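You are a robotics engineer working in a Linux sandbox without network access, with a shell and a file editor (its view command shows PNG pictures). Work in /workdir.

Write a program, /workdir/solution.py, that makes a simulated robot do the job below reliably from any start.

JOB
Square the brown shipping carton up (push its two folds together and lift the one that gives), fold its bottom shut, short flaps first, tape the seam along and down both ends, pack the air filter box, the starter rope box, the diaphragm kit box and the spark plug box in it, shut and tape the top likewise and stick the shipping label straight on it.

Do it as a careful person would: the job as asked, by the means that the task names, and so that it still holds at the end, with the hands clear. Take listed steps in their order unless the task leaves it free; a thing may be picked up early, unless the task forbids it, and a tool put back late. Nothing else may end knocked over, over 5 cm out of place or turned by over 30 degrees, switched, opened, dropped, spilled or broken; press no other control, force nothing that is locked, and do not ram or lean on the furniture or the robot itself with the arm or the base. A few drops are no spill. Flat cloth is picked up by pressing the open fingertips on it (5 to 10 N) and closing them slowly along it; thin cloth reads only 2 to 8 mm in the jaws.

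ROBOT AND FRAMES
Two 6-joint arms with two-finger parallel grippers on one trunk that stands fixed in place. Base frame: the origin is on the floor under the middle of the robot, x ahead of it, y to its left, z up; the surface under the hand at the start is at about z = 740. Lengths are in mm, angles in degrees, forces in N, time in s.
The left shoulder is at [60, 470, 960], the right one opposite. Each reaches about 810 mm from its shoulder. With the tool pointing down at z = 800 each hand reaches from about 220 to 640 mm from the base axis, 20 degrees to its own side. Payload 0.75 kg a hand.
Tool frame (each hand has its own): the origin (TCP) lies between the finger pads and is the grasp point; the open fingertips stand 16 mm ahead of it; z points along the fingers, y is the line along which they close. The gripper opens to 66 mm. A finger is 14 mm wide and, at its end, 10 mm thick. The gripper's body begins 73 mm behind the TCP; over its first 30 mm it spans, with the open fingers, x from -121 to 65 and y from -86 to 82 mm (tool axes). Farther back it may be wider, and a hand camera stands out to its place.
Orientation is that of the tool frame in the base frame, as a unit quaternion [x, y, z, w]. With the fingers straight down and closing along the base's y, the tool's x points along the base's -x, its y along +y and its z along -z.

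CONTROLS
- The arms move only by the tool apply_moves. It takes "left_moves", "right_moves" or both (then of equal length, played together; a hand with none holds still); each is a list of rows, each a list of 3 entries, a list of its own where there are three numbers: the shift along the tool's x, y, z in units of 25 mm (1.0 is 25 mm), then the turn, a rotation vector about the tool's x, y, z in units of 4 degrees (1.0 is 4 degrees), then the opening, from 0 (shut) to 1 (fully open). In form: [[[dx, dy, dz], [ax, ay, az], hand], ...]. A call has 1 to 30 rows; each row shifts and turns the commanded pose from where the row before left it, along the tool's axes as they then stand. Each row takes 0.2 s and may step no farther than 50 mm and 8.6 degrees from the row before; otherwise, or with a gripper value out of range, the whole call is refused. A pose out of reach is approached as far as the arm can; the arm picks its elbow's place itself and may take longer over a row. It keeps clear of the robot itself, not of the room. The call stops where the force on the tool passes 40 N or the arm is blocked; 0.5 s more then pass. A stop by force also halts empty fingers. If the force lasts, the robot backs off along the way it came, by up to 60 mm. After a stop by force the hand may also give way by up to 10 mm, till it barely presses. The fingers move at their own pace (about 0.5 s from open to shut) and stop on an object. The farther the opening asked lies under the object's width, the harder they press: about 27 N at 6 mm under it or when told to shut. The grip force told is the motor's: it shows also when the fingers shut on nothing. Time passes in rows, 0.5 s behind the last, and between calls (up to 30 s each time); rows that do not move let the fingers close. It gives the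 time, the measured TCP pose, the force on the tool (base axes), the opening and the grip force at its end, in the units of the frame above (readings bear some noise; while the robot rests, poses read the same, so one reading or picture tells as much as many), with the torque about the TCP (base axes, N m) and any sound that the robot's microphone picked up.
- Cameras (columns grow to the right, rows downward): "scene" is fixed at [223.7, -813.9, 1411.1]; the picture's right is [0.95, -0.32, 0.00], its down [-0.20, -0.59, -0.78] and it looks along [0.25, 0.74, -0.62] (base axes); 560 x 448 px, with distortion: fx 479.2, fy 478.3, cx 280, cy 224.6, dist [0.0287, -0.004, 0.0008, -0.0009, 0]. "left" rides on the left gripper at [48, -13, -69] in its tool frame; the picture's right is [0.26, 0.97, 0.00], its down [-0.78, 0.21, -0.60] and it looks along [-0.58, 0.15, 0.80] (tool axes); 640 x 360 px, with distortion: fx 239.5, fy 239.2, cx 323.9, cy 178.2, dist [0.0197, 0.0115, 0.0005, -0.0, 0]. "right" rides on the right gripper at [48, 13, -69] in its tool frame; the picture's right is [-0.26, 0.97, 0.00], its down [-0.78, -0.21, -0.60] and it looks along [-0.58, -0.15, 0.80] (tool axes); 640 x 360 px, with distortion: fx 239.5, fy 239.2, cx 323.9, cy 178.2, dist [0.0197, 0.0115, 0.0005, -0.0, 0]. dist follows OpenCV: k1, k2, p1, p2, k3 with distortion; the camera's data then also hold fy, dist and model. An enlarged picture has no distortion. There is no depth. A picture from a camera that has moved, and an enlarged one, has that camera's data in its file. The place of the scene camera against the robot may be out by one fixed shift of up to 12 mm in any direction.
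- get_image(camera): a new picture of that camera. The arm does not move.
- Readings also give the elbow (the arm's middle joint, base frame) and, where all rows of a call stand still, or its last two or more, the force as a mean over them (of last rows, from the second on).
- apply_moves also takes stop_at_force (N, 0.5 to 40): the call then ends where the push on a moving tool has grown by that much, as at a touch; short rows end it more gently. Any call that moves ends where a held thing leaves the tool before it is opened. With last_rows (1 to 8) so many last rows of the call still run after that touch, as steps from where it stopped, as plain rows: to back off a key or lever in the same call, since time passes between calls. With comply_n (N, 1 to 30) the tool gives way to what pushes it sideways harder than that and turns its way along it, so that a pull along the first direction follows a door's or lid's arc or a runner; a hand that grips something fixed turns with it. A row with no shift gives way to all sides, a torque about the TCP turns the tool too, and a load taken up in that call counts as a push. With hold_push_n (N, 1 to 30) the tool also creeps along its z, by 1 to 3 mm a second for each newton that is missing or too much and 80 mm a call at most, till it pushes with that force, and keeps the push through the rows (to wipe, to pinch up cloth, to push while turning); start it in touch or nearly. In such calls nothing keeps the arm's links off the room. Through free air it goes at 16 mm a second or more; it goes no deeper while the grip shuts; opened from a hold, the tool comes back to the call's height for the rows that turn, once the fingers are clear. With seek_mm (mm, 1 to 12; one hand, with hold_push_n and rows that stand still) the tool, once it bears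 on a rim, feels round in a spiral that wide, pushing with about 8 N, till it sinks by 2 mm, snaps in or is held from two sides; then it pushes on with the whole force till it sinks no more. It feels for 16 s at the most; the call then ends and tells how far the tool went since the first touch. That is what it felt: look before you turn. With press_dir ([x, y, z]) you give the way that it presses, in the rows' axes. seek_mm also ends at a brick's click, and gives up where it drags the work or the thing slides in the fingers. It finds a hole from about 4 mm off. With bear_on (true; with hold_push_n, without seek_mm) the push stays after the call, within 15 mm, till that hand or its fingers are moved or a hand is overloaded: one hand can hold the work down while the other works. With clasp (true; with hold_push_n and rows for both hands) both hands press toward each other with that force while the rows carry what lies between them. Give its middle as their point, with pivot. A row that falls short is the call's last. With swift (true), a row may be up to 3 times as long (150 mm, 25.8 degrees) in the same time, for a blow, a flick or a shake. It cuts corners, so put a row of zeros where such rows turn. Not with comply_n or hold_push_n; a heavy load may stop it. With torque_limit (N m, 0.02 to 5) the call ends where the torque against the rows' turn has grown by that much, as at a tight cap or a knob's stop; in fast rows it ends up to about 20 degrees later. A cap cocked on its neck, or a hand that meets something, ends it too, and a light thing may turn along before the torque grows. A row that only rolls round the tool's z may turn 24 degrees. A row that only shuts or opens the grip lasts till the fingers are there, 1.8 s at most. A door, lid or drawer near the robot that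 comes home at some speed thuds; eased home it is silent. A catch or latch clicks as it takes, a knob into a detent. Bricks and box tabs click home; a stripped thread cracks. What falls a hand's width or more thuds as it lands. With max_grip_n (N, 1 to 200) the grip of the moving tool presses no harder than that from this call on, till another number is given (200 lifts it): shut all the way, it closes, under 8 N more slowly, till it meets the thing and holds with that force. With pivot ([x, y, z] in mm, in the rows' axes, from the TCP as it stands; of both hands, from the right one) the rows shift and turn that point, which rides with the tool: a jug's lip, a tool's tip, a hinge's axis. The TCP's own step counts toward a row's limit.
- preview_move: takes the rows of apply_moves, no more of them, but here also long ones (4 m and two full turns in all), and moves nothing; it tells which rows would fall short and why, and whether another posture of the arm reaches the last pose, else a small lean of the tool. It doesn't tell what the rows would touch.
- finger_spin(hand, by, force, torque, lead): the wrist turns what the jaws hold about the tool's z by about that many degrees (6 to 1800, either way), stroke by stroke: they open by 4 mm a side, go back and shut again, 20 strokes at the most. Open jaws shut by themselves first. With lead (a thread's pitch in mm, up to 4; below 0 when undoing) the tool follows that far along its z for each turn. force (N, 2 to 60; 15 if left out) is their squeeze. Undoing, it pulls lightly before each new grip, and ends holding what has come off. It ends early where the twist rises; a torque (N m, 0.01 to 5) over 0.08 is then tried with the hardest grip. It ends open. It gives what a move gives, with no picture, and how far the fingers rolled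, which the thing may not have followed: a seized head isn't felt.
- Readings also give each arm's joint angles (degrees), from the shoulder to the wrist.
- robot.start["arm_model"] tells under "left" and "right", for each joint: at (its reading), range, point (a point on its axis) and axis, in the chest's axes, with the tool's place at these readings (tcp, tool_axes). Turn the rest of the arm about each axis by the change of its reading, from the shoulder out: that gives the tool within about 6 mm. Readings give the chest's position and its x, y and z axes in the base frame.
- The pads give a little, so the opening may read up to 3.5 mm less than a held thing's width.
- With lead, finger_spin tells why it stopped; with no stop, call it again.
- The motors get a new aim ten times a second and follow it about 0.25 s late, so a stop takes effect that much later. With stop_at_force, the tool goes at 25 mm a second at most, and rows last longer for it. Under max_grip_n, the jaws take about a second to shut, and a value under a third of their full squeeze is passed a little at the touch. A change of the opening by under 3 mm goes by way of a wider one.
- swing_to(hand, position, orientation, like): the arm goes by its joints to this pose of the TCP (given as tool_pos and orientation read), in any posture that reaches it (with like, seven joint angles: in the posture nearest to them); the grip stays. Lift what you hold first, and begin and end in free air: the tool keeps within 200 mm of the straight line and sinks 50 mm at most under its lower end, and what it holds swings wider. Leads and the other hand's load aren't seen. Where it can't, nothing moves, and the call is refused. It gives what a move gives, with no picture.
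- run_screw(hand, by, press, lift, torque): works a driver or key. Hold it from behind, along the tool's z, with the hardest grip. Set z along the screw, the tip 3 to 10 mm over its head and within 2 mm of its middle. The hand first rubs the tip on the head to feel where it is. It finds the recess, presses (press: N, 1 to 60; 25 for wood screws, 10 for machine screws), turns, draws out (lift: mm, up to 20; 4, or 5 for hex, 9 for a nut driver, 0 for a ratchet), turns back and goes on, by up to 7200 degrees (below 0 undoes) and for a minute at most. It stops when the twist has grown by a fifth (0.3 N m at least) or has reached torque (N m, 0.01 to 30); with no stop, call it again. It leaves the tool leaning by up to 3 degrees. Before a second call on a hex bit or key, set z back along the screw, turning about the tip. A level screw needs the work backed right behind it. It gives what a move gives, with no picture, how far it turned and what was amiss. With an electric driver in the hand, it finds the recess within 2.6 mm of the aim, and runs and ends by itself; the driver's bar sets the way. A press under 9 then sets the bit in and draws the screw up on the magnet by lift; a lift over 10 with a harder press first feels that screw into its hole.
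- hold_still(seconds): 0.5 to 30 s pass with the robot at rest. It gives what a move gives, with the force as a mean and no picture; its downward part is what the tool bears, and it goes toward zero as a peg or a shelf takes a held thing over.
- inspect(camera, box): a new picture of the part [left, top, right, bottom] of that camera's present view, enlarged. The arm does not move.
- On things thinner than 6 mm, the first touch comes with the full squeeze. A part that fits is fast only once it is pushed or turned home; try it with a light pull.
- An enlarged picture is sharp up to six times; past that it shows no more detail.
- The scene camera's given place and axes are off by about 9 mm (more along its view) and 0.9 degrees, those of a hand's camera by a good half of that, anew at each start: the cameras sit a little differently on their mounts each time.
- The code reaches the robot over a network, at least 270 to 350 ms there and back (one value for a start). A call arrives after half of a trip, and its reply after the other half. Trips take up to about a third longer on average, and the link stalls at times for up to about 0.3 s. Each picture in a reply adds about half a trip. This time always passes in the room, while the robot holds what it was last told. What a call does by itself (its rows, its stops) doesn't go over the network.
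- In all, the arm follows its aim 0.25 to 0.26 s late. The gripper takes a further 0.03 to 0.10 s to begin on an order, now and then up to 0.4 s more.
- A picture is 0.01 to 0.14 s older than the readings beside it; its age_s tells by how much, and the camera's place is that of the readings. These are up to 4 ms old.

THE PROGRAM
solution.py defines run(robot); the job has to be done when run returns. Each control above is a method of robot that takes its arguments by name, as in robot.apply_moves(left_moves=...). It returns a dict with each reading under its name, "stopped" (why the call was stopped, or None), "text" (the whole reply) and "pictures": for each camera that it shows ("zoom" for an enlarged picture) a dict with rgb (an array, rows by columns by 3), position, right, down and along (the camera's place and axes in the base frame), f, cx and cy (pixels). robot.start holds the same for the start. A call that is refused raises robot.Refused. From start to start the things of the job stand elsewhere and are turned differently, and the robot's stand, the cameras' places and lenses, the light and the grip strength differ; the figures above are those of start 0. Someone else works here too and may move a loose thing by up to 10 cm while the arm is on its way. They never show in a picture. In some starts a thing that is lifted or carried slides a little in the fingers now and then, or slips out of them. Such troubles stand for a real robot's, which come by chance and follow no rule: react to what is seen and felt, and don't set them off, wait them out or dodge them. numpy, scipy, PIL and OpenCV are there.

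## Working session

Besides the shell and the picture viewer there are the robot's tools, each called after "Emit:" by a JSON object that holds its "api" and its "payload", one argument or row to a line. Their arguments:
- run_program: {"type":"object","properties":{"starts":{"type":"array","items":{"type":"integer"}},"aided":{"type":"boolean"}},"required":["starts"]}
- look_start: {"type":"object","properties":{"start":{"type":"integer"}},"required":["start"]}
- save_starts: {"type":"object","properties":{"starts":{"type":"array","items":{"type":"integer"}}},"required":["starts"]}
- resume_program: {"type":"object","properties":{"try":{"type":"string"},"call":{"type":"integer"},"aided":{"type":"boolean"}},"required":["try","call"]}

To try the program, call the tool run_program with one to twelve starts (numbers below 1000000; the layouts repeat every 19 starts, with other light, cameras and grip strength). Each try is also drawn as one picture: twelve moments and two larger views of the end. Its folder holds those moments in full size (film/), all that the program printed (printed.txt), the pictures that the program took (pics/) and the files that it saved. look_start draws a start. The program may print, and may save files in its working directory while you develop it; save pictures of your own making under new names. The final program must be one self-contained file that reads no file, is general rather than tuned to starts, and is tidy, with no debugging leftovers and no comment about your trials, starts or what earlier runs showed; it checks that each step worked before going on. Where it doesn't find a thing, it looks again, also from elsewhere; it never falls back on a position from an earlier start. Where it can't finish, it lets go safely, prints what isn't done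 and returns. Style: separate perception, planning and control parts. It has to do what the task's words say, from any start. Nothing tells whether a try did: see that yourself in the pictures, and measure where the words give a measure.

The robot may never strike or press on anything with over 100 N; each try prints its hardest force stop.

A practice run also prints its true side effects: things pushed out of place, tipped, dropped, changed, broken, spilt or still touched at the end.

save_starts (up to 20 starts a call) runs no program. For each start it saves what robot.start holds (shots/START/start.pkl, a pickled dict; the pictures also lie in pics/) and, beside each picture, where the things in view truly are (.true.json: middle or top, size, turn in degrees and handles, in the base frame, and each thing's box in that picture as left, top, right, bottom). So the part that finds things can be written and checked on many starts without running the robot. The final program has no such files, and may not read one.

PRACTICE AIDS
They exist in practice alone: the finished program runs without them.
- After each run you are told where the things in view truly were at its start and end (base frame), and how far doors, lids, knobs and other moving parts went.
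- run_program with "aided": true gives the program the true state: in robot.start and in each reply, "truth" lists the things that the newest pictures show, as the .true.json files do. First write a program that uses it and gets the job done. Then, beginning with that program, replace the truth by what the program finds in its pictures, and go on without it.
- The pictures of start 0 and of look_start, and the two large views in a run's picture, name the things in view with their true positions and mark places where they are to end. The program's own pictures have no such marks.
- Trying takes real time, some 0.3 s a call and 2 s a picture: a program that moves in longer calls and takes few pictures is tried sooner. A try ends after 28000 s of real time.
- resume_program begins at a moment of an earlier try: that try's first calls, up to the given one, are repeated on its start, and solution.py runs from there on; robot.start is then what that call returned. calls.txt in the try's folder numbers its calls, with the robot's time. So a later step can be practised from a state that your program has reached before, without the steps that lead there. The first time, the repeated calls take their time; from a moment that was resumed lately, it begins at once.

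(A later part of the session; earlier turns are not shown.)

```bash
cd /workdir; cat src/e_plan.py
```

```text
# ======================================================================================
# Planning: free space and routes
# ======================================================================================

def tip_at(point, axes):
    """The tool pose whose fingertips' middle is at that point."""
    return Pose(point, axes).advanced(-TIP)


def leaning(way, lean, x):
    """Tool axes that point down and lean by so much toward that level way."""
    return axes_from(way * sind(lean) - UP * cosd(lean), x=x)


def gripper_points(opening):
    """Points on the gripper's outside, in tool axes, the fingertips' eight first."""
    half = opening / 2
    tips = [(x, s * (half + y), TIP) for x in (-4, 4) for y in (0, 5) for s in (1, -1)]
    fingers = [(k * x, s * (half + y * t), z) for x, t, z in ((16, 14, -12), (29, 22, -40))
               for k in (1, -1) for y in (0, 1) for s in (1, -1)]
    rail = [(x, y, z) for x in (-23, 23) for y in (-84, -42, 0, 42, 84) for z in (-73, -98)]
    cameras = ([(68, y, z) for y in (-30, 0, 30) for z in (-66, -95)] +
               [(x, y, z) for x in (-70, -121) for y in (-22, 22) for z in (-100, -145)])
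    return np.array(tips + fingers + rail + cameras, float)


def arm_balls(hand, q, opening, load=()):
    """Balls that stand for the arm, its gripper and the points (in tool axes) of what it holds."""
    elbow, wrist, tool = arm_points(hand, q)
    points = tool @ np.concatenate([gripper_points(opening), np.reshape(load, (-1, 3))])
    links = np.concatenate([np.linspace(tool @ vec(0, 0, -115), wrist, 4), np.linspace(wrist, elbow, 9)[1:],
                            np.linspace(elbow, shoulder(hand), 8)[1:]])
    return np.concatenate([points, links]), np.r_[np.zeros(len(points)), np.full(len(links), 40.0)]


def trunk_room(hand, q):
    """How far the wrist and the hand are from where the robot stops them near its own trunk."""
    _, wrist, tool = arm_points(hand, q)
    return min(np.hypot(point[0] - 10, point[2] - 805) - radius
               for point, radius in ((wrist, 172), (tool @ vec(0, 0, -100), 205)))


class Space:
    """What the arms must keep clear of: the table, blocks (each a pose and half sizes) and each other."""

    def __init__(self, blocks, arms=()):
        self.middles = np.array([pose.pos for pose, _ in blocks]).reshape(-1, 1, 3)
        self.axes = np.array([pose.rot for pose, _ in blocks]).reshape(-1, 3, 3)
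        self.halves = np.array([half for _, half in blocks]).reshape(-1, 1, 3)
        self.arms = {arm.hand: arm_balls(arm.hand, arm.aim, arm.opening, arm.load) for arm in arms}

    def off(self, points):
        """Each point's distance from the nearest block."""
        over = np.abs((points - self.middles) @ self.axes) - self.halves
        off = np.linalg.norm(np.maximum(over, 0), axis=2) + np.minimum(over.max(2), 0)
        return off.min(0, initial=500.0)

    def clearance(self, arm, q, opening=None, load=None, skip=0):
        """The arm's least distance from anything, leaving out so many of its first points."""
        points, radii = arm_balls(arm.hand, q, arm.opening if opening is None else opening, arm.load if load is None else load)
        points, radii = points[skip:], radii[skip:]
        least = (np.minimum(self.off(points), points[:, 2] - TABLE) - radii).min()
        for hand, (others, other_radii) in self.arms.items():
            if hand != arm.hand:
                least = min(least, (cdist(points, others) - radii[:, None] - other_radii).min() - 25)
        return min(least, trunk_room(arm.hand, q) + 20)


def lifted(arm, q, by):
    """The posture with the tool straight over its place, by so much or as far as it goes."""
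    for _ in range(int(by // 30)):
        higher = arm.solve(arm.pose_at(q).shifted(30 * UP), q)
        if higher is None or np.abs(higher - q).max() > 30:
            break
        q = higher
    return q


def rest_posture(hand):
    return inverse(hand, Pose((340, 480 * SIDE[hand], 1040), POINTING_DOWN))


def route(arm, goal, space, margin=30.0, opening=None):
    """A joint track to the goal posture that keeps the margin, or the most of it that its ends allow."""
    def clearance(q):
        return space.clearance(arm, q, opening)

    def track_via(*stations):
        stations = [arm.aim, *stations, goal]
        return [q for a, b in zip(stations, stations[1:]) if np.abs(a - b).max() > 0.01 for q in joint_line(arm.hand, a, b)]

    def candidates():
        yield ()
        for first, last in ((60, 60), (0, 120), (120, 0), (120, 120), (210, 210)):
            yield lifted(arm, arm.aim, first), lifted(arm, goal, last)
        for first, last in ((60, 60), (150, 150)):
            yield lifted(arm, arm.aim, first), rest_posture(arm.hand), lifted(arm, goal, last)
        dice = np.random.default_rng(0)
        for spread in np.linspace(8, 45, 70):
            ends = lifted(arm, arm.aim, dice.choice((0, 60, 150))), lifted(arm, goal, dice.choice((0, 60, 150)))
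            middle = np.mean(ends, axis=0) + spread * (dice.normal(size=6) * (0.6, 0.6, 0.6, 1, 1, 1) - (0, 0.7, 0, 0, 0, 0))
            if joint_room(middle) > 6 and middle[2] > 60 and arm_points(arm.hand, middle)[1][0] > 170:
                yield ends[0], middle, ends[1]

    ends = [(arm.pose_at(q), clearance(q)) for q in (arm.aim, goal)]

    def shortfall(q, before):
        if q[SHOULDER] < before[SHOULDER] and arm.strain(before) > 0.975:
            return margin
        tool = arm.pose_at(q)
        return min(margin, *(room - 3 + 0.2 * np.dot(tool.gap(end), (1, 2)) for end, room in ends)) - clearance(q)

    best, least = None, 0.6 * margin
    for stations in candidates():
        track, worst = track_via(*stations) or [goal], 0.0
        for before, q in zip([arm.aim] + track, track):
            worst = max(worst, shortfall(q, before))
            if worst >= least:
                break
        if worst < least:
            best, least = track, worst
        if least <= 0:
            break
    return best


# ======================================================================================
# Planning: where to look from
# ======================================================================================

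def camera_mount(hand):
    s = SIDE[hand]
    return Pose((48, -13 * s, -70), axes_from((-0.574, 0.154 * s, 0.804), x=(0.259 * s, 0.966, 0)))


def looking_at(hand, target, distance, azimuth, dip, roll=0.0):
    """The tool pose whose camera sees the target from that far, looking that way and so far down.

    With no roll the fingers point below the line of sight; at 180 they point above it.
    """
    along = rot_z(azimuth) @ rot_y(dip) @ X
    axes = axes_from(along, x=rot_z(azimuth) @ Y) @ rot_z(roll)
    return Pose(target - distance * along, axes) @ camera_mount(hand).inv()


# Distance, azimuth against the line from the shoulder, dip and roll of the calibration pictures.
CALIBRATION_VIEWS = ((340, -60, 55, -120), (340, 0, 45, -60), (340, 60, 45, -90), (340, 10, 70, 0),
                     (340, 60, 45, 60), (400, 60, 45, 150), (340, 0, 45, 90))


def calibration_postures(arm, middle):
    """Postures of varied joint angles from which the hand's camera sees the flat carton."""
    s, toward = SIDE[arm.hand], middle - shoulder(arm.hand)
    found = []
    for distance, azimuth, dip, roll in CALIBRATION_VIEWS:
        for nearer in range(0, 200, 20):
            target = middle - nearer * unit(toward * (1, 1, 0))
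            pose = looking_at(arm.hand, target, distance, bearing(toward) - s * azimuth, dip, -s * roll)
            q = inverse(arm.hand, pose, room=6)
            if q is not None and q[4] > 12 and abs(q[3]) < 110:
                found.append(q)
                break
    return found


def viewpoint(arm, target, distance, azimuth, dip, space):
    """The free posture nearest to the wished one from which the camera sees the target, or None."""
    found = []
    for turn, tilt, roll in itertools.product((0, -15, 15, -30, 30), (0, 12, -12), range(-90, 91, 30)):
        q = arm.solve(looking_at(arm.hand, target, distance, azimuth + turn, min(dip + tilt, 89), roll), UPRIGHT_WRIST, room=5)
        if q is not None and abs(q[3]) < 125:
            found.append((abs(turn) + abs(tilt) + 0.15 * abs(roll) + 0.05 * np.abs(q - arm.aim).sum() + max(0, 20 - q[4]), q))
    return next((q for _, q in sorted(found, key=lambda pair: pair[0]) if space.clearance(arm, q) > 30), None)


# ======================================================================================
# Planning: carrying the carton between both hands
# ======================================================================================

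CLASP_OPENING = 40.0


def carton_at(x, y, yaw, roll, flaps):
    """The square carton at rest on the table, rolled about its length: upright at 0, bottom up at 180."""
    carton = Carton(Pose((x, y, 0), rot_z(yaw) @ rot_x(roll)), 90.0, flaps)
    return carton.moved(carton.pose.shifted(UP * (TABLE - carton.points()[:, 2].min())))


def carry_path(carton, goal):
    """Poses that lift the carton just clear of the table, take it over to the goal and set it down."""
    shape = carton.moved(Pose()).points()
    way = [carton.pose] + line(carton.pose, goal, step=20)
    rise = max(TABLE + 14 - (pose @ shape)[:, 2].min() + pose.pos[2] for pose in way)
    start, end = (Pose((*pose.pos[:2], rise), pose.rot) for pose in (carton.pose, goal))
    return line(carton.pose, start, end, goal.shifted(8 * UP), step=20) + line(goal.shifted(8 * UP), goal, step=4)


def clasp_pose(hand, carton, middle, around, pitch):
    """The tool pose, in the carton's axes, with both fingertips on the end wall about that (y, z).

    The wrist stands out from the carton's long axis toward "around" (0 is along y, 90 along z).
    """
    inward, out = SIDE[hand] * X, vec(0, cosd(around), sind(around))
    point = vec(-middle[0] * cosd(carton.corner), *middle) - inward * (HALF_OUTSIDE[0] + 4 * sind(pitch))
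    return tip_at(point, axes_from(inward * cosd(pitch) - out * sind(pitch), x=-out))


def track_room(track):
    """How far a joint track keeps from the ends of the ranges and from a straight wrist."""
    bend = np.array([q[4] for q in track])
    return min(2 * min(map(joint_room, track)), (bend * np.sign(bend[0])).min())


def plan_clasp(arm, carton, path, space):
    """The hold, in the carton's axes, with which the arm best follows the carton's path.

    Gives it with the posture to begin in, or None.
    """
    up = unit((carton.pose.rot[2] + path[-1].rot[2])[1:])
    middle = np.clip(45 * up, (-34, -12), (34, 12))
    panels, back = Space(list(carton.moved(Pose()).panels().values())), -30 * SIDE[arm.hand] * X
    best, most = None, 3.0
    for turn, pitch in itertools.product(range(-180, 180, 15), (30, 45, 15, 0)):
        hold = clasp_pose(arm.hand, carton, middle, bearing(up) + turn, pitch)
        if panels.off(hold @ gripper_points(CLASP_OPENING)[8:]).min() < 6:
            continue
        poses = [carton.pose @ hold.shifted(back)] + [pose @ hold for pose in [carton.pose] + path[::2]] + [path[-1] @ hold.shifted(back)]
        for start in postures(arm.hand, poses[0]):
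            track = arm.trace(poses, start)
            room = min(track_room(track), 28 - 0.02 * np.abs(track[0] - arm.aim).sum()) if track else 0
            if room > most:
                room = min(room, *(space.clearance(arm, q, CLASP_OPENING) for q in track))
            if room > most:
                best, most = (hold, track[0]), room
    return best


# ======================================================================================
# Planning: flaps and tape. Poses are in the standing carton's axes: x right, y away, z up.
# ======================================================================================

LID, END = HALF_OUTSIDE[2], HALF_OUTSIDE[0]
HOLDING = leaning(X, 16, -Y)
STRADDLE = 36.0


def on_flap(out, angle, radius, off=CARD / 2, along=0.0):
    """A point so far from the hinge of the flap on that side, and so far outside the middle of its card."""
    wall, hinge, sideways = (HALF_LENGTH, SHORT_HINGE, Y) if out[0] else (HALF_WIDTH, LONG_HINGE, X)
    return (out * (wall + CARD / 2 - radius * sind(angle) + off * cosd(angle)) +
            UP * (hinge + radius * cosd(angle) + off * sind(angle)) + along * sideways)


def folding_left(angle):
    """The open left hand pushes the left short flap with one finger; the other passes over it."""
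    point = on_flap(-X, angle, np.interp(angle, (0, 60, 90), (60, 62, 66)), along=34)
    return tip_at(point + 34 * HOLDING[:, 1] * np.sign(HOLDING[0, 1]), HOLDING)


def holding_short(depth):
    """The open left hand has a finger on each short flap."""
    return tip_at(vec(7, 34, SHORT_HINGE - depth), HOLDING)


def folding_right(angle):
    point = on_flap(X, angle, np.interp(angle, (0, 45, 100), (62, 56, 42)), 4, along=-5)
    return tip_at(point, leaning(rot_z(np.interp(angle, (0, 60), (-35, 0))) @ -X, 46, -X))


def folding_near(angle):
    """The open right hand pushes the near long flap with its upper finger; the lower ends on the wall."""
    axes = leaning(Y, 40, X)
    point = on_flap(-Y, angle, np.interp(angle, (0, 30, 60, 90), (66, 60, 50, 48)), np.interp(angle, (0, 50), (5.5, 2)), along=15)
    return tip_at(point - 33 * axes[:, 1] * np.sign(axes[2, 1]), axes)


def folding_far(angle):
    """The left hand pushes the far long flap with one finger; the other ends on the near flap."""
    point = on_flap(Y, angle, np.interp(angle, (0, 45, 90), (64, 62, 74.75 - STRADDLE / 2)), np.interp(angle, (0, 90), (2, 4)), along=-25)
    return tip_at(point - Y * (STRADDLE / 2 + np.interp(angle, (0, 90), (0, 2))), leaning(X, 46, X))


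def holding_aside():
    """The shut left hand presses on the far flap, clear of the tape gun's way."""
    way = rot_z(-40) @ X
    return tip_at(vec(-58, 54, LID + 3), leaning(way, 60, way))


def spreading(hand, angle):
    """The shut hand pushes a long flap outward: the left one the far flap, the right one the near."""
    s = SIDE[hand]
    return tip_at(on_flap(s * Y, angle, 58, -np.interp(angle, (-60, 0), (5, 7))), leaning(s * X, 45, -s * X))


GUN_GRIP = Pose((-62, HANDLE[1], -10), rot_y(12) @ POINTING_DOWN)
TAPE_LEG = 58.0


def gun_at(x, z, tilt, skew=0.0):
    """The gun with its roller's axis at (x, 0, z), travelling to the left; at tilt 0 it points straight down."""
    return Pose((x, 0, z), rot_z(skew) @ axes_from(-Y, x=X * sind(tilt) - UP * cosd(tilt))) @ Pose(-ROLLER)


def gun_exit(q):
    """Postures that bring the gun back from the left wall.

    There the shoulder is too weak to lift it, so the elbow lifts it and the wrist folds it in first.
    """
    raised = vec(q[0], q[1], 30, q[3], q[4], q[5])
    level = vec(q[0], q[1], 30, q[3], q[4] + 15, -140)
    folded = vec(q[0] - 5, q[1], 36, -113, 122, -140)
    return [raised, level, folded, folded + vec(-10, -25, 20, 0, 0, 0), vec(35, 15, 95, -110, 70, -110)]


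def gun_points():
    """Points on the tape gun's outside."""
    turns = np.linspace(0, 360, 10, endpoint=False)
    rings = [middle + (radius * cosd(a), radius * sind(a), z) for middle, radius in ((ROLL, ROLL_RADIUS), (ROLLER, ROLLER_RADIUS))
             for a in turns for z in (-29, 29)]
    return np.concatenate([rings, HANDLE + corners(HANDLE_HALF)])


# ======================================================================================
# Planning: the boxes
# ======================================================================================

GRIP_DEPTH, FLOOR = 15.0, CARD / 2 - SHORT_HINGE

# Where each box goes, in the order of packing: its end of the carton and the box it lies on.
PILES = {"air filter box": (1, None), "starter rope box": (-1, None),
         "diaphragm kit box": (-1, "starter rope box"), "spark plug box": (1, "air filter box")}


def box_grip(name, turned=0, lean=0.0, tilt=0.0, shift=0.0):
    """A grip across the box, in its axes. It leans along the box, tilts across it, and is shifted toward the hand's back."""
    axes = rot_z(turned) @ rot_y(lean) @ rot_x(tilt) @ POINTING_DOWN
    return tip_at(rot_z(turned) @ vec(shift, 0, BOXES[name][2] - GRIP_DEPTH), axes)


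def packing_pose(name):
    """The tool's pose, in the standing carton's axes, when it lets go of the box."""
    end, below = PILES[name]
    level = FLOOR + 2 * BOXES[name][2] + (2 * BOXES[below][2] + 2 if below else 0)
    return tip_at(vec(36 * end, 0, max(level - GRIP_DEPTH + 1, LONG_HINGE - 76)), axes_from(-UP, x=end * X))
```

```bash
cd /workdir; cat src/f_job.py; cat solution.py
```

```text
# ======================================================================================
# The job's steps
# ======================================================================================

CLASP_FORCE, FOLD_FORCE, HOLD_FORCE, WALL_FORCE, SEAM_FORCE = 12.0, 5.0, 16.0, 6.0, 8.0
TAPING_POSTURE = vec(30, 20, 110, -165, 55, 20)


class Job:
    """What is known of the things, and the steps that are done with them."""

    def __init__(self, rig):
        self.rig = rig
        self.carton = self.gun = self.gun_home = self.gun_in_hand = self.label = self.board = None
        self.boxes = {}

    # ---- Getting about ----

    def space(self, *without, arms=True):
        """The free space, leaving out the named things."""
        blocks = {name: [(pose, BOXES[name])] for name, pose in self.boxes.items()}
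        if self.carton:
            blocks["carton"] = list(self.carton.panels().values())
        if self.gun:
            blocks["gun"] = [(self.gun @ Pose(HANDLE), HANDLE_HALF), (self.gun @ Pose((66, 0, 0)), vec(88, 64, 29))]
        if self.label:
            blocks["feeder"] = [(self.label @ Pose(FEEDER), FEEDER_HALF), (self.label, LABEL_HALF)]
        if self.board:
            blocks["board"] = [self.board]
        return Space([block for name in blocks if name not in without for block in blocks[name]],
                     self.rig.arms.values() if arms else ())

    def go(self, hand, goal, opening=None, like=UPRIGHT_WRIST):
        """Takes a hand through free space to a pose or a posture."""
        arm = self.rig.arms[hand]
        posture = arm.solve(goal, like) if isinstance(goal, Pose) else goal
        if posture is None:
            raise Failure(f"the {hand} hand cannot reach {goal.pos.round()}")
        track = route(arm, posture, self.space(), opening=max(arm.opening, opening or 0))
        if track is None:
            raise Failure(f"the {hand} hand has no free way to {arm.pose_at(posture).pos.round()}")
        arm.trim = np.zeros(6)
        self.rig.play({hand: track}, None if opening is None else {hand: opening})

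    def rest(self, *hands):
        for hand in hands:
            self.go(hand, rest_posture(hand))

    def holds(self, hand, width):
        return -4.5 < self.rig.arms[hand].width - width < 3

    # ---- Carrying the carton ----

    def carry(self, x, y, yaw, roll):
        """Clasps the carton by its end walls and sets it down at that place, rolled so."""
        rig, carton = self.rig, self.carton
        goal = carton_at(x, y, yaw, roll, carton.flaps)
        path = carry_path(carton, goal.pose)
        plans = {hand: plan_clasp(rig.arms[hand], carton, path, self.space("carton", arms=False)) for hand in HANDS}
        if None in plans.values():
            raise Failure("the hands cannot carry the carton to its place")

        def stations(poses, back=0.0, force=0.0):
            return {hand: [(pose @ hold.shifted(-back * SIDE[hand] * X), SIDE[hand] * force * pose.rot[:, 0]) for pose in poses]
                    for hand, (hold, _) in plans.items()}

        for hand, (_, posture) in plans.items():
            self.go(hand, posture, CLASP_OPENING)
        rig.settle(*HANDS)
        rig.move(**stations([carton.pose], 2), step=10)
        rig.move(**stations([carton.pose] * 2, 0, CLASP_FORCE))
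        self.note("clasp", rig.left.aim, rig.right.aim, np.linalg.norm(rig.left.touch - rig.right.touch))
        rig.move(**stations(path, 0, CLASP_FORCE))
        self.note("carried", np.linalg.norm(rig.left.touch - rig.right.touch))
        self.carton = carton.moved(goal.pose)
        rig.move(**stations([goal.pose], 2))
        rig.move(**stations([goal.pose], 30), step=10)

    # ---- Flaps ----

    def shut_short_flaps(self):
        """Both hands fold the short flaps; the left one stays and holds them."""
        rig, at = self.rig, self.carton.standing
        self.go("left", at @ folding_left(-18).shifted(35 * UP), FULL_OPENING)
        self.go("right", at @ folding_right(-18).shifted(35 * UP), 0)
        rig.settle(*HANDS)
        angles = range(-18, 103, 10)
        rig.move(left=[at @ folding_left(a) for a in angles], right=[at @ folding_right(a) for a in angles], step=12)
        rig.move(left=[at @ holding_short(18)], step=5)
        rig.move(right=[at @ folding_right(102).shifted(by) for by in (vec(20, 0, 20), vec(110, 0, 70))], step=15)
        self.carton.set_upper(left=100.0, right=100.0)

    def shut_long_flaps(self):
        """The right hand folds the near flap, then the left the far one, and it stays and holds both."""
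        rig, at, flaps = self.rig, self.carton.standing, self.carton.upper_flaps()

        def stroke(folding, out, first, force):
            pushes = [(a, min(1, (a - first) / 15) * (-out * cosd(a - 10) - UP * sind(a - 10))) for a in np.linspace(first, 90, 14)]
            return ([(at @ folding(a), FOLD_FORCE * at.rot @ way) for a, way in pushes] + [(at @ folding(90), -force * UP)])

        first = min(self.carton.flaps[flaps["near"]], 0) - 18
        self.go("right", at @ folding_near(first).shifted(-25 * Y), FULL_OPENING, vec(70, 30, 70, -39, 70, 0))
        rig.move(right=stroke(folding_near, -Y, first, 12), step=12)
        self.carton.set_upper(left=90.0, right=90.0, near=90.0)
        self.note("near")
        first = min(self.carton.flaps[flaps["far"]], 0) - 18
        rig.move(left=[at @ holding_short(-20), at @ holding_short(-70).shifted(-40 * X), at @ holding_short(-100).shifted(-90 * X)], step=15)
        rig.move(left=[at @ folding_far(first).shifted(vec(-40, 10, 60)), at @ folding_far(first).shifted(vec(-40, 10, 0))],
                 openings={"left": STRADDLE})
        rig.move(left=stroke(folding_far, Y, first, HOLD_FORCE), step=12)
        self.carton.set_upper(far=90.0)
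        rig.move(right=[at @ folding_near(90).shifted(by) for by in (vec(0, -10, 10), vec(0, -50, 60))], step=15)

    def spread_long_flaps(self):
        """Bends both long flaps outward, so that a hand can reach into the carton."""
        rig, at = self.rig, self.carton.standing
        for hand in HANDS:
            self.go(hand, at @ spreading(hand, 15).shifted(50 * UP), 0)
        rig.settle(*HANDS)
        angles = [*range(15, -91, -10), -80, -60, -40]
        rig.move(**{hand: [at @ spreading(hand, a) for a in angles] for hand in HANDS}, step=12)
        rig.move(**{hand: [at @ spreading(hand, -15).shifted(50 * UP)] for hand in HANDS})
        self.carton.set_upper(near=-45.0, far=-45.0)

    # ---- Tape ----

    def take_gun(self):
        rig, arm = self.rig, self.rig.right
        grip = self.gun @ GUN_GRIP
        self.go("right", grip.advanced(-70), FULL_OPENING)
        rig.settle("right")
        rig.move(right=[grip], step=15)
        rig.grip("right", 0, rows=5)
        if not self.holds("right", 2 * HANDLE_HALF[1]):
            raise Failure("the tape gun's handle was missed")
        self.gun_in_hand, self.gun_home, self.gun = GUN_GRIP.inv(), self.gun, None
        arm.contact, arm.load = self.gun_in_hand @ ROLLER, self.gun_in_hand @ gun_points()
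        arm.weight = self.gun_in_hand @ GUN_MASS_CENTRE, GUN_WEIGHT
        rig.move(right=[grip.shifted(30 * UP)], step=10)
        rig.move(right=[grip.shifted(110 * UP)])

    def put_gun_back(self):
        rig, arm = self.rig, self.rig.right
        place = self.gun_home @ self.gun_in_hand.inv()
        self.go("right", place.shifted(90 * UP))
        rig.settle("right")
        rig.move(right=[place.shifted(15 * UP)])
        rig.move(right=[place], step=4)
        arm.contact, arm.load, arm.weight = TIP * UP, (), None
        self.gun, self.gun_in_hand = self.gun_home, None
        rig.grip("right", 50)
        rig.move(right=[place.advanced(-70)])

    def tape_seam(self):
        """Rolls one strip up the right wall, along the seam and down the left wall, and cuts it."""
        rig, arm, at = self.rig, self.rig.right, self.carton.standing
        first, skew = -25, -6

        def key(x, z, tilt, skew=0.0, push=np.zeros(3)):
            return at @ gun_at(x, z, tilt, skew) @ self.gun_in_hand.inv(), at.rot @ push

        def roller():
            return at.inv() @ arm.touch

        side, lid = END + ROLLER_RADIUS, LID + ROLLER_RADIUS
        low, press = LID - TAPE_LEG, -WALL_FORCE * X
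        self.go("right", key(side + 35, low + 30, first, skew)[0], like=TAPING_POSTURE)
        rig.move(right=[key(side + 20, low, first, skew)])
        rig.settle("right")
        self.note("ready", roller())
        rig.move(right=[key(side, low, first, skew), key(side, low, first, skew, press)], step=5)
        wall = roller()[0]
        self.note("wall", roller(), arm.width)
        rig.move(right=[key(wall, low, first, skew, press), key(wall, LID - 5, first, skew, press)], step=6)
        self.note("up", roller(), arm.width)
        press = -SEAM_FORCE * UP
        rig.move(right=[key(side, LID, first, skew, -1.5 * X), key(side - 4, lid + 6, first + 5, skew), key(END - 15, lid + 3, -8, skew / 2)], step=6)
        self.note("over", roller(), arm.width)
        rig.move(right=[key(END - 17, lid - 3, -8, skew / 2), key(END - 22, lid - 3, -8, skew / 2, press)], step=6)
        top = roller()[2]
        self.note("top", roller(), arm.width)
        rig.move(right=[key(END - 24, top, -8, skew / 2, press), key(30, top, 0, 0, press)], step=8)
        assert roller()[0] < 80
        self.note("hold", roller(), arm.width)
        rig.move(left=[at @ folding_far(90).shifted(15 * UP), at @ holding_aside().shifted(20 * UP)], openings={"left": 0})
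        rig.move(left=[(at @ holding_aside(), -4 * UP), (at @ holding_aside(), -HOLD_FORCE * UP)], step=6)
        self.note("aside", roller(), arm.width)
        rig.move(right=[key(-END + 35, top, 22, 0, press)], step=8)
        self.note("far end", roller(), arm.width)
        top = roller()[2]
        rig.move(right=[key(-END, top, 32, 0, press), key(-side + 2, top - 2, 42, 0, press / 3), key(-side, top - 16, 50)], step=6, turn=4)
        self.note("over", roller(), arm.width)
        press = WALL_FORCE * X
        rig.move(right=[key(-side + 6, top - 18, 52), key(-side + 8, top - 18, 52, 0, press)], step=6)
        self.note("left wall", roller(), arm.width)
        wall, low = roller()[0] - 4, top - ROLLER_RADIUS - TAPE_LEG
        rig.move(right=[key(wall, top - 20, 52, 0, press), key(wall, low, 52, 0, press)], step=6)
        self.note("leg", roller(), arm.width)
        rig.move(right=[key(wall, low, 52), key(-side - 6, low, 52)], step=6)
        rig.move(left=[at @ holding_aside().shifted(by) for by in (vec(0, 0, 0), vec(0, 8, 10), vec(-15, 45, 45))], step=12)
        self.rest("left")
        self.note("off", roller())
        way = [arm.aim] + gun_exit(arm.aim)
        rig.play({"right": [q for a, b in zip(way, way[1:]) for q in joint_line("right", a, b, step=25)]})

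    # ---- Boxes ----

    def take_box(self, hand, name, grip):
        rig, arm = self.rig, self.rig.arms[hand]
        pose = self.boxes[name] @ grip
        self.go(hand, pose.shifted(55 * UP), FULL_OPENING)
        rig.settle(hand)
        rig.move(**{hand: [pose]}, step=15)
        rig.grip(hand, 0)
        if not self.holds(hand, 2 * BOXES[name][1]):
            raise Failure(f"the {name} was missed")
        del self.boxes[name]
        arm.load = grip.inv() @ corners(BOXES[name])
        rig.move(**{hand: [pose.shifted(55 * UP)]})

    def pack_box(self, name):
        rig, arm, at = self.rig, self.rig.left, self.carton.standing
        drop = at @ packing_pose(name)
        over = Pose((*drop.pos[:2], at.pos[2] + 165), drop.rot)
        grips = [box_grip(name, turned, shift=10) for turned in (0, 180)]
        end = arm.solve(over, UPRIGHT_WRIST)
        reachable = [(grip, arm.solve(self.boxes[name] @ grip, UPRIGHT_WRIST, 5)) for grip in grips]
        grip = min((pair for pair in reachable if pair[1] is not None), key=lambda pair: np.abs(pair[1] - end).sum())[0]
        self.take_box("left", name, grip)
        self.note("taken", arm.width, arm.force)
        self.go("left", over)
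        rig.move(left=[drop.shifted(45 * UP)])
        rig.settle("left")
        rig.move(left=[drop], step=10)
        self.note("down", arm.pose.pos - drop.pos, arm.width)
        rig.grip("left", FULL_OPENING)
        arm.load = ()
        rig.move(left=[over.shifted(-15 * UP)])
import sys; sys.path.insert(0,'/workdir/dev')
from aid import *
def run(robot):
    job,rig=resume(robot,'packed3'); job.quiet=True
    job.carry(432,-38,-62,0); job.see_carton(); print(tell(job.carton)); save(job,'spot2')
    job.shut_short_flaps(); job.quiet=False; job.note('short'); job.shut_long_flaps(); job.note('long'); job.see_carton(); job.from_truth(); job.boxes={k:v for k,v in job.boxes.items() if k.startswith('dia')}
    job.take_gun(); save(job,'gun3'); job.quiet=True; job.tape_seam(); print(heard(rig)); job.put_gun_back(); job.see_carton(); print(tell(job.carton),rig.robot.truth['red tape gun']['centre'])
    save(job,'taped3')
    for k,(d,az,dip) in enumerate(((260,60,30),(230,20,70))):
        job.go('right',viewpoint(rig.right,job.label.pos,d,az,dip,job.space()),66); v=keep(f'lab{k}',rig.look('right'),rig); zoom(rig,'right',v,job.label.pos,110)
    job.go('right',viewpoint(rig.right,job.carton.pose.pos,300,100,55,job.space())); keep('v1',rig.look('right'),rig)
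```

```bash
cd /workdir; cat src/b_camera.py; cat dev/h.py dev/aid.py dev/dry.py dev/dry2.py tools/build.sh
```

```text
# ======================================================================================
# Perception: cameras and their calibration
# ======================================================================================

class View:
    """One picture with its camera; the camera's axes are right, down and along."""

    def __init__(self, picture):
        self.rgb = np.asarray(picture["rgb"])
        u, _, vt = np.linalg.svd(np.column_stack([picture[k] for k in ("right", "down", "along")]))
        self.pose = self.told = Pose(picture["position"], u @ vt)
        self.focal = vec(picture["f"], picture.get("fy", picture["f"]))
        self.centre = vec(picture["cx"], picture["cy"]) - 0.5
        self.dist = np.array(picture.get("dist", np.zeros(5)), float)
        self.smooth = cv2.GaussianBlur(self.rgb.astype(np.float32), (0, 0), 0.6)
        self.size = vec(self.rgb.shape[1], self.rgb.shape[0])

    def project(self, points, pose=None):
        pose = pose or self.pose
        local = (np.asarray(points, float) - pose.pos) @ pose.rot
        depth = np.maximum(local[..., 2], 1.0)
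        x, y = local[..., 0] / depth, local[..., 1] / depth
        k1, k2, p1, p2 = self.dist[:4]
        r2 = np.minimum(x * x + y * y, 4.0)
        radial = 1 + k1 * r2 + k2 * r2 * r2
        x, y = x * radial + 2 * p1 * x * y + p2 * (r2 + 2 * x * x), y * radial + p1 * (r2 + 2 * y * y) + 2 * p2 * x * y
        return np.stack([x, y], -1) * self.focal + self.centre

    def rays(self, pixels, pose=None):
        """Directions of sight through the pixels."""
        flat = (np.asarray(pixels, float).reshape(-1, 1, 2) - self.centre) / self.focal
        flat = cv2.undistortPoints(flat, np.eye(3), self.dist).reshape(-1, 2)
        return np.c_[flat, np.ones(len(flat))] @ (pose or self.pose).rot.T

    def on_level(self, pixels, z, pose=None):
        """Where the pixels lie if they are at height z."""
        pose = pose or self.pose
        rays = self.rays(pixels, pose)
        return pose.pos + rays * ((z - pose.pos[2]) / np.minimum(rays[:, 2:], -1e-3))

    def shows(self, pixels, border=3):
        return ((pixels >= border) & (pixels < self.size - 1 - border)).all(-1)


def sample(image, pixels):
    """The image's values at these (column, row) places."""
    if image.ndim == 3:
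        return np.stack([sample(image[..., k], pixels) for k in range(image.shape[2])], -1)
    return map_coordinates(image, [pixels[..., 1], pixels[..., 0]], order=1, mode="nearest")


def grown(mask, by):
    """The mask grown by so many pixels, or shrunk if that is negative."""
    kernel = cv2.getStructuringElement(cv2.MORPH_ELLIPSE, (2 * abs(by) + 1,) * 2)
    return (cv2.dilate if by > 0 else cv2.erode)(mask.astype(np.uint8), kernel) > 0


def blobs(mask, least):
    """The connected parts of a mask that have at least so many pixels, largest first."""
    count, labels, stats, _ = cv2.connectedComponentsWithStats(mask.astype(np.uint8), connectivity=4)
    order = sorted(range(1, count), key=lambda k: -stats[k, cv2.CC_STAT_AREA])
    return [labels == k for k in order if stats[k, cv2.CC_STAT_AREA] >= least]


def outline_of(mask):
    contours, _ = cv2.findContours(mask.astype(np.uint8), cv2.RETR_EXTERNAL, cv2.CHAIN_APPROX_NONE)
    return np.concatenate(contours).reshape(-1, 2).astype(float)


def pixels_of(mask):
    return np.argwhere(mask)[:, ::-1].astype(float)


def softened(residuals, scale):
    """Residuals whose squares make the Cauchy loss, so that stray ones count little."""
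    return np.sign(residuals) * np.sqrt(np.log1p((residuals / scale) ** 2))


def robot_mask(view):
    """The robot's own parts, which are dark and grey."""
    top, low = view.smooth.max(2), view.smooth.min(2)
    return grown(grown((top < 85) & (top - low < 8 + 0.12 * top), -3), 3)


def card_mask(view):
    red, green, blue = np.moveaxis(view.smooth, 2, 0)
    return (red > 1.07 * green) & (red < 1.55 * green) & (green > 1.1 * blue) & (green < 2.1 * blue) & (red > 45)


class Calibration:
    """How an arm and its camera truly lie against their readings."""

    SPREAD = vec(1, 0.6, 0.4, 3, 1.5, 3, 5, 5, 5, 0.5, 0.5, 0.5, 2.5, 2.5, 1)

    def __init__(self, hand, values=np.zeros(15)):
        self.hand, self.values = hand, np.array(values)
        self.joint_zero, self.base_shift = self.values[:6], self.values[12:]
        self.mount_shift, self.mount_turn = self.values[6:9], rot_of(self.values[9:12])

    def tool(self, read, q):
        """The tool's true pose, from its read pose and joint angles."""
        slip = forward(self.hand, q + self.joint_zero) @ forward(self.hand, q).inv()
        return (slip @ read).shifted(self.base_shift)

    def camera(self, told, read, q):
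        mount = read.inv() @ told
        return self.tool(read, q) @ Pose(mount.pos + self.mount_shift, self.mount_turn @ mount.rot)


# The flat carton, in axes at the middle of its lower long wall: x toward the fold that
# rises, y toward the top flaps.
FLAT_LEFT, FLAT_RIGHT, FLAT_HALF_WIDTH, FLAT_TOP = -110.5, 260.5, 127.0, 12.3
FLAT_MIDDLE = (FLAT_LEFT + FLAT_RIGHT) / 2


def flat_edges(spacing=7.0):
    """Points on the flat carton's outline, with their outward directions and the layer they are on."""
    def slope(x):
        return 6.9 + (x + 110) * 0.036

    edges = [((-111, -44, 6.9), (-111, 44, 6.9), (-1, 0, 0), 0), ((261, -47, FLAT_TOP), (261, 47, FLAT_TOP), (1, 0, 0), 0)]
    for s in (1, -1):
        edges += [((-104, 127 * s, 3), (34, 127 * s, 3), (0, s, 0), 1),
                  ((-104, 123.2 * s, slope(-104)), (34, 123.2 * s, slope(34)), (0, s, 0), 2),
                  ((46, 127 * s, FLAT_TOP), (254, 127 * s, FLAT_TOP), (0, s, 0), 0),
                  ((-108, 54 * s, 6.9), (-108, 120 * s, 6.9), (-1, 0, 0), 0),
                  ((258, 54 * s, FLAT_TOP), (258, 124 * s, FLAT_TOP), (1, 0, 0), 0)]
    rows = [np.r_[point, out, layer] for a, b, out, layer in edges
            for point in np.linspace(a, b, int(np.linalg.norm(np.subtract(a, b)) / spacing) + 1)]
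    rows = np.array(rows)
    return rows[:, :3], rows[:, 3:6], rows[:, 6]


def flat_blob(view, near=None):
    """The flat carton's pixels: the card-coloured patch of the right size on the table."""
    best, best_area = None, 25e3
    for blob in blobs(grown(grown(card_mask(view), 2), -4), 1500):
        points = view.on_level(outline_of(blob), TABLE + 10)[:, :2].astype(np.float32)
        middle, sides, _ = cv2.minAreaRect(points)
        area = cv2.contourArea(cv2.convexHull(points))
        off = np.hypot(*np.subtract(middle, (400, -70) if near is None else near[:2]))
        if off < 260 and max(sides) < 480 and min(sides) < 350 and area > best_area:
            best, best_area = grown(blob, 2), area
    return best


def flat_rim(view, blob):
    """The blob's outline where it is the carton's own, not a finger's or the picture's."""
    rim = outline_of(blob)[::3]
    return rim[view.shows(rim) & (sample(grown(robot_mask(view), 6).astype(np.float32), rim) == 0)]


def off_flat_outline(points, flat):
    local = np.abs((flat.inv() @ points)[:, :2] - (FLAT_MIDDLE, 0)) - ((FLAT_RIGHT - FLAT_LEFT) / 2 - 2, FLAT_HALF_WIDTH)
    return np.linalg.norm(np.maximum(local, 0), axis=1) + np.minimum(local.max(1), 0)


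def find_flat(view):
    """The flat carton's pose from one picture, or None. Its slots tell which end is which."""
    blob = flat_blob(view)
    if blob is None:
        return None
    points = view.on_level(flat_rim(view, blob), TABLE + 10)
    middle = view.on_level(pixels_of(blob)[::7], TABLE + 10).mean(0)

    def pose(x):
        return on_table(x[0], x[1], x[2]) @ Pose((-FLAT_MIDDLE, 0, 0))

    fits = [least_squares(lambda x: softened(off_flat_outline(points, pose(x)), 12), (middle[0], middle[1], yaw))
            for yaw in range(-180, 0, 30)]
    x = min(fits, key=lambda fit: fit.cost).x
    own = robot_mask(view).astype(np.float32)

    def slot_depth(flat):
        grid = np.array([[(40 + dx, s * y, 11) for dx in np.arange(-30, 31)] for s in (1, -1) for y in range(65, 115, 6)])
        pixels = view.project(flat @ grid)
        red = sample(view.smooth[..., 0], pixels)
        clear = (sample(own, pixels).max(1) == 0) & view.shows(pixels).all(1)
        return np.median((np.median(red, 1) - red.min(1))[clear]) if clear.any() else 25.0

    return max((pose(x), pose(x + (0, 0, 180))), key=slot_depth)


def card_edges(view, camera, points, outward, reach):
    """Near each outline point, where bright card ends: the pixels, their normals, and which were found."""
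    pixels = view.project(points, camera)
    along = view.project(points + np.cross(outward, UP), camera) - pixels
    normal = np.c_[along[:, 1], -along[:, 0]] / np.linalg.norm(along, axis=1)[:, None]
    normal *= np.sign(((view.project(points + outward, camera) - pixels) * normal).sum(1))[:, None]
    steps = np.arange(-reach, reach + 0.01, 0.25)
    probes, out = pixels[:, None] + steps[:, None] * normal[:, None], normal[:, None]
    red, card = view.smooth[..., 0], card_mask(view).astype(np.float32)
    drop = sample(red, probes - 0.8 * out) - sample(red, probes + 0.8 * out)
    drop *= (sample(card, probes - 2.5 * out) > 0.5) & (sample(card, probes + 8 * out) < 0.5)
    peak = drop.argmax(1)
    weight = np.maximum(drop - 0.6 * drop.max(1, keepdims=True), 0) * (np.abs(steps - steps[peak, None]) <= 1.5)
    found = pixels + normal * ((weight @ steps) / (weight.sum(1) + 1e-6))[:, None]
    good = (drop.max(1) > 15) & (peak > 0) & (peak < len(steps) - 1) & view.shows(found)
    return found, normal, good & (sample(grown(robot_mask(view), 5).astype(np.float32), found) == 0)


def flat_matches(view, camera, flat, reach):
    """Outline points (in the carton's axes) that this picture shows, with their pixels and normals."""
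    points, outward, layer = flat_edges()
    lower, upper = (view.project(flat @ points[layer == k], camera) for k in (1, 2))
    out = view.project(flat @ (points + outward)[layer == 2], camera) - upper
    use = layer == 0
    use[layer == 1] = ((lower - upper) * out).sum(1) > 0
    use[layer == 2] = ~use[layer == 1]
    found, normal, good = card_edges(view, camera, flat @ points[use], outward[use] @ flat.rot.T, reach)
    return points[use][good], found[good], normal[good]


def calibrate(views, flat):
    """Both arms' calibrations and the flat carton's pose, fitted to the hands' pictures of it.

    Also gives, for each picture, the part of its outline points that the fit meets within a pixel.
    """
    rims = [(view, flat_blob(view, flat @ (FLAT_MIDDLE, 0, 0))) for view in views]
    rims = [(view, flat_rim(view, blob)) for view, blob in rims if blob is not None]
    start = np.r_[np.zeros(30), flat.pos[:2], flat.yaw]
    spread = np.r_[Calibration.SPREAD, Calibration.SPREAD, 100, 100, 30]

    def unpack(x):
        arms = {hand: Calibration(hand, x[15 * k:15 * k + 15]) for k, hand in enumerate(HANDS)}
        return arms, on_table(*x[30:])

    def camera(arms, view):
        return arms[view.hand].camera(view.told, view.read, view.joints)

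    def rough(x, scale):
        arms, flat = unpack(x)
        off = [off_flat_outline(view.on_level(rim[::2], TABLE + 10, camera(arms, view)), flat) for view, rim in rims]
        return np.r_[0.3 * softened(np.concatenate(off), scale), (x - start) / spread]

    def misses(x, matches):
        arms, flat = unpack(x)
        return [((view.project(flat @ points, camera(arms, view)) - found) * normal).sum(1)
                for view, (points, found, normal) in zip(views, matches)]

    def fine(x, matches, scale):
        return np.r_[0.5 * softened(np.concatenate(misses(x, matches)), scale), (x - start) / spread]

    x = start
    for scale in (20, 5):
        x = least_squares(rough, x, args=(scale,), x_scale=spread, max_nfev=8).x
    for reach, scale in ((7, 1.5), (3, 0.5), (2, 0.4)):
        arms, flat = unpack(x)
        matches = [flat_matches(view, camera(arms, view), flat, reach) for view in views]
        x = least_squares(fine, x, args=(matches, scale), x_scale=spread, max_nfev=6).x
    return (*unpack(x), [float((np.abs(miss) < 1).sum()) / len(flat_edges()[0]) for miss in misses(x, matches)])
"""development harness"""
import pickle,os,sys,time,glob
import numpy as np
np.set_printoptions(precision=1,suppress=True,linewidth=200)
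import lib
from lib import *
DRY=False
class Counted:
    def __init__(s,robot,n=0):
        s._r=robot; s.heard=[]; s.n=n; s.start=robot.start; s.Refused=robot.Refused; s.truth={}; s._t(robot.start); s.log=open('log.txt','a')
    def _t(s,r):
        for t in r.get('truth',[]) or []: s.truth[t['name'].replace('brown shipping carton ','').replace('brown shipping ','')]=t
        s.fresh={t['name'].replace('brown shipping carton ','').replace('brown shipping ','') for t in r.get('truth',[]) or []}
    def __getattr__(s,k):
        f=getattr(s._r,k)
        def g(**kw):
            s.n+=1; r=f(**kw); s._t(r)
            if 'left_tool_pos' in r:
                o={a:b for a,b in kw.items() if not a.endswith('_moves')}
                s.log.write(f"#{s.n} {k} {o} rows={[len(kw[a]) for a in kw if a.endswith('_moves')]} t={r['t']} L{r['left_tool_pos']} F{r['left_contact_force']} w{r['left_width']} R{r['right_tool_pos']} F{r['right_contact_force']} w{r['right_width']} stop={r['stopped']}\n")
                extra=[l for l in r['text'].split('\n') if not l.startswith(('left_','right_','chest','t:','truth')) and l.strip() and 'joints allow' not in l]
                if any('out of reach' in l for l in extra): print('SHORT',s.n,[l for l in extra if 'out of reach' in l][0][-110:])
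                s.heard+=[f'{s.n}:'+l[7:] for l in extra if l.startswith('heard')]
                if extra: s.log.write('   '+' | '.join(extra)[:600]+'\n')
            else: s.log.write(f"#{s.n} {k} {kw}\n")
            s.log.flush()
            return r
        return g
def checkpoint(rig,name,**state):
    rig.wait(0.5); rb=rig.robot; rig.robot=None; rep=rig.reply; rig.reply=None
    pickle.dump(dict(rig=rig,n=rb.n,t=rep['t'],state=state,truth=rb.truth),open(f'ck_{name}.pkl','wb')); rig.robot=rb; rig.reply=rep
    print('CK',name,os.path.basename(os.getcwd()),'call',rb.n,'t',rep['t'])
def begin(robot,name='*'):
    """fresh rig, or that of the checkpoint that matches the resumed moment"""
    if robot.start['t']<0.01: return Rig(Counted(robot)),None
    st=os.path.basename(os.getcwd()).split('_')[1]
    for f in sorted(glob.glob(f'/workdir/runs/*_{st}*/ck_{name}.pkl'),reverse=True):
        d=pickle.load(open(f,'rb'))
        if abs(d['t']-robot.start['t'])<40 and all(np.abs(d['rig'].arms[h].read.pos-robot.start[h+'_tool_pos']).max()<4.0 for h in HANDS):
            rig=d['rig']
            for a in rig.arms.values():
                for k,v in vars(Arm(a.hand,robot.start)).items(): a.__dict__.setdefault(k,v)
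                if a.push is None: a.push=np.zeros(3)
            rig.sounds=[]
            rig.robot=Counted(robot,d['n']); rig.robot.truth={**d['truth'],**rig.robot.truth}; rig.take(robot.start); print('resumed',f[14:]); return rig,d['state']
    raise SystemExit(f"no checkpoint at t={robot.start['t']}")
def keep(name,view,rig=None):
    sm=view.smooth; view.smooth=None
    if rig: view.truth={k:rig.robot.truth[k] for k in rig.robot.fresh}
    pickle.dump(view,open(name+'.view','wb')); view.smooth=sm; return view
def load(f):
    v=pickle.load(open(f,'rb')); v.smooth=cv2.GaussianBlur(v.rgb.astype(np.float32),(0,0),0.6); return v
def show(rig,tag='',hs=HANDS):
    for h in hs:
        a=rig.arms[h]; print(f"{tag} t={rig.reply['t']} {h[0]} p{a.pose.pos} d{a.pose.pos-a.goal.pos} r{rotvec_of(a.pose.rot@a.goal.rot.T)} F{a.force} w{a.width}",rig.reply['stopped'] or '')
def angles(rig):
    T=rig.robot.truth; o=[]
    for k in ('right wall','left wall','back wall'):
        if k in rig.robot.fresh: o.append(f"{k[0]}W={T[k]['now']:.0f}")
    for e in ('bottom','top'):
        o.append(e[0].upper()+'['+' '.join(f"{s[0]}{T[f'{s} {e} flap']['now']:.0f}" for s in ('left','right','front','back') if f'{s} {e} flap' in rig.robot.fresh)+']')
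    c=T.get('carton')
    if c: o.append(f"c{[int(v) for v in c['centre']]} y{c['yaw']:.0f} t{c['tilt']}"+('' if 'carton' in rig.robot.fresh else '?'))
    return ' '.join(o)
def zoom(rig,hand,v,p,half=53):
    c=v.project(p); c=np.clip(c,(half,half*9/16),(640-half,360-half*9/16)); return rig.look(hand,[c[0]-half,c[1]-half*9/16,c[0]+half,c[1]+half*9/16])
def gun_truth(rig):
    g=rig.robot.truth['red tape gun']; return g
def true_carton(rig,look=True):
    """carton from truth: any walls in view"""
    if look: rig.look('scene')
    T=rig.robot.truth; fr=rig.robot.fresh; pts=[]
    names={'front':'carton','left':'left wall','right':'right wall','back':'back wall'}
    th=[(180-T[n]['now'] if w=='back' else T[n]['now']) for w,n in names.items() if n in fr and w!='front']
    flaps={(w,e):T[f'{w} {en} flap']['now'] for w in WALLS for e,en in((BOTTOM,'bottom'),(TOP,'top')) if f'{w} {en} flap' in T}
    c=Carton(Pose(),np.mean(th) if th else 90,flaps); Pn=c.panels()
    for w,n in names.items():
        if n in fr: pts.append((Pn[w][0].pos,T[n]['centre']))
        for e,en in((BOTTOM,'bottom'),(TOP,'top')):
            n=f'{w} {en} flap'
            if n in fr: pts+= [(Pn[w,e][0].pos,T[n]['centre']),(c.flap(w,e).pos,T[n]['pivot'])]
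    A,B=np.array(pts,float).transpose(1,0,2); R=Rotation.align_vectors(B-B.mean(0),A-A.mean(0))[0].as_matrix()
    c.pose=Pose(B.mean(0)-R@A.mean(0),R); c.rms=np.abs(c.pose@A-B).max(); return c
def tell(c):
    R=c.pose.rot; return f"K{c.pose.pos.round().astype(int)} y{c.pose.yaw:.0f} Z{np.round(R[:2,2]*57.3).astype(int)} c{c.corner:.0f} "+' '.join(f"{'BT'[e>0]}[{' '.join(f'{c.flaps[w,e]:.0f}' for w in WALLS)}]" for e in(BOTTOM,TOP))
def heard(rig):
    h,rig.robot.heard=rig.robot.heard,[]; return ' '.join(h)
from h import *
import h
class Aided(Job):
    quiet=False
    def note(s,tag,*a):
        if s.quiet: return
        r=s.rig
        if h.DRY: return print(tag,r.left.aim.round(),r.right.aim.round())
        c=true_carton(r)
        if s.gun_in_hand and 'red tape gun' in r.robot.fresh:
            g=r.robot.truth['red tape gun']; G=r.right.pose@s.gun_in_hand; v=np.subtract(g['handles'][0],g['centre']); z=G.rot[:,2]-unit(v)*(unit(v)@G.rot[:,2])
            T=Pose(g['centre'],axes_from(z,x=-v)@rot_z(-bearing(-HANDLE))); S=c.standing.inv()
            return print(tag,*[np.round(x,1) for x in a],'true',(S@(T@ROLLER)).round(),'grip off',(S.rot@(T@GUN_GRIP.pos-G@GUN_GRIP.pos)).round(),'tw',(S.rot@rotvec_of(T.rot@G.rot.T)).round(1),tell(c)[:30],r.right.force.round(),heard(r))
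        print(tag,*[np.round(x,1) if not isinstance(x,tuple) else x for x in a],'|',tell(c),r.left.force.round(),r.right.force.round(),heard(r))
    def see_carton(s,*a,**k):
        if not h.DRY: s.carton=true_carton(s.rig)
    def holds(s,hand,w): return h.DRY or super().holds(hand,w)
    def from_truth(s):
        T=s.rig.robot.truth
        for n in BOXES:
            if n in T: s.boxes[n]=on_table(*T[n]['centre'][:2],T[n]['yaw'],TABLE+BOXES[n][2])
        t=T['shipping label']; s.label=on_table(*t['centre'][:2],t['yaw'],LABEL_LEVEL)
        t=T['red tape gun']; s.gun=on_table(*t['centre'][:2],t['yaw'],GUN_LEVEL)
def save(job,name):
    checkpoint(job.rig,name,job={k:v for k,v in vars(job).items() if k!='rig'})
def resume(robot,name,cls=Aided):
    rig,st=begin(robot,name); job=cls(rig)
    if st and 'job' in st: vars(job).update(st['job'])
    return job,rig
"""kinematic dry run: python3 dry.py RUNDIR CKNAME"""
import sys,os,runpy,collections
from h import *
import h
class Mock:
    class Refused(Exception): pass
    def __init__(s,rig,t,truth):
        s.cmd={k:rig.arms[k].ordered for k in HANDS}; s.q={k:rig.arms[k].joints for k in HANDS}; s.w={k:rig.arms[k].width for k in HANDS}; s.t=t
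        s.pic=pickle.load(open('/workdir/shots/14/start.pkl','rb'))['pictures']; s.truth=list(truth.values()); s.start=s.reply()
        for k in HANDS: s.start[k+'_tool_pos']=rig.arms[k].read.pos.tolist()
    def reply(s):
        r=dict(t=round(s.t,1),stopped=None,text='',truth=s.truth)
        for k in HANDS:
            q=inverse(k,s.cmd[k],s.q[k],-1); assert q is not None,(k,s.cmd[k].pos); s.q[k]=q
            elbow,wrist,tool=arm_points(k,q)
            q=q-SAG*sum(joint_torques(k,q,p,w*UP)*(np.arange(6)<c) for p,w,c in((elbow,.8,2),(wrist,1,3),(tool.pos,.7,6))); p=forward(k,q)
            r.update({k+'_tool_pos':p.pos.round(1).tolist(),k+'_orientation':Rotation.from_matrix(p.rot).as_quat(),k+'_joint angles':np.insert(q,2,0),k+'_contact_force':[0,0,0],k+'_moment':[0,0,0],k+'_width':s.w[k],k+'_finger_force':0})
        return r
    def apply_moves(s,**kw):
        for k in HANDS:
            for d,a,g in kw.get(k+'_moves',[]): s.cmd[k]=s.cmd[k]@Pose(np.array(d)*25,rot_of(np.array(a)*4)); s.w[k]=g*66; s.reply()
        s.t+=.8+.2*max(len(kw.get(k+'_moves',[])) for k in HANDS); return s.reply()
    def swing_to(s,**kw): return s.reply()
    def hold_still(s,seconds): s.t+=seconds; return s.reply()
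    def preview_move(s,**kw): return dict(text='')
    def get_image(s,camera): return dict(pictures={camera:s.pic[camera]},truth=s.truth)
    def inspect(s,camera,box): return s.get_image(camera)
run,name=sys.argv[1:3]; d=pickle.load(open(f'/workdir/runs/{run}/ck_{name}.pkl','rb'))
w='/tmp/dry/000_'+run.split('_')[1]; os.makedirs(w,exist_ok=True); os.chdir(w); h.DRY=True; STIFFNESS[:]=1e6
m=Mock(d['rig'],d['t'],d['truth']); runpy.run_path('/workdir/solution.py')['run'](m); print('dry ok, t',round(m.t-d['t']),'call',d['n'])
import lib,numpy as np
_p=lib.Rig.play
def p(s,tracks,*a,**k):
    if len(s.right.load):
        sp=lib.Space([],s.arms.values())
        for h,t in tracks.items():
          print('play',h,len(t)); other='left' if h=='right' else 'right'; A=s.arms[h]
          for q in t[::max(1,len(t)//4)]+[t[-1]]:
            pts,r=lib.arm_balls(h,q,A.opening,A.load); o,ro=sp.arms[other]; D=lib.cdist(pts,o)-r[:,None]-ro; i,j=np.unravel_index(D.argmin(),D.shape)
            print('  ',q.round(),A.pose_at(q).pos.round(),round(D.min()),i,len(pts),j,len(o),pts[i].round(),o[j].round())
    return _p(s,tracks,*a,**k)
lib.Rig.play=p
import runpy,sys
sys.argv=['dry.py']+sys.argv[1:]
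runpy.run_path('dry.py')
#!/bin/bash
cd /workdir; cat src/[a-z]_*.py > dev/lib.py
```

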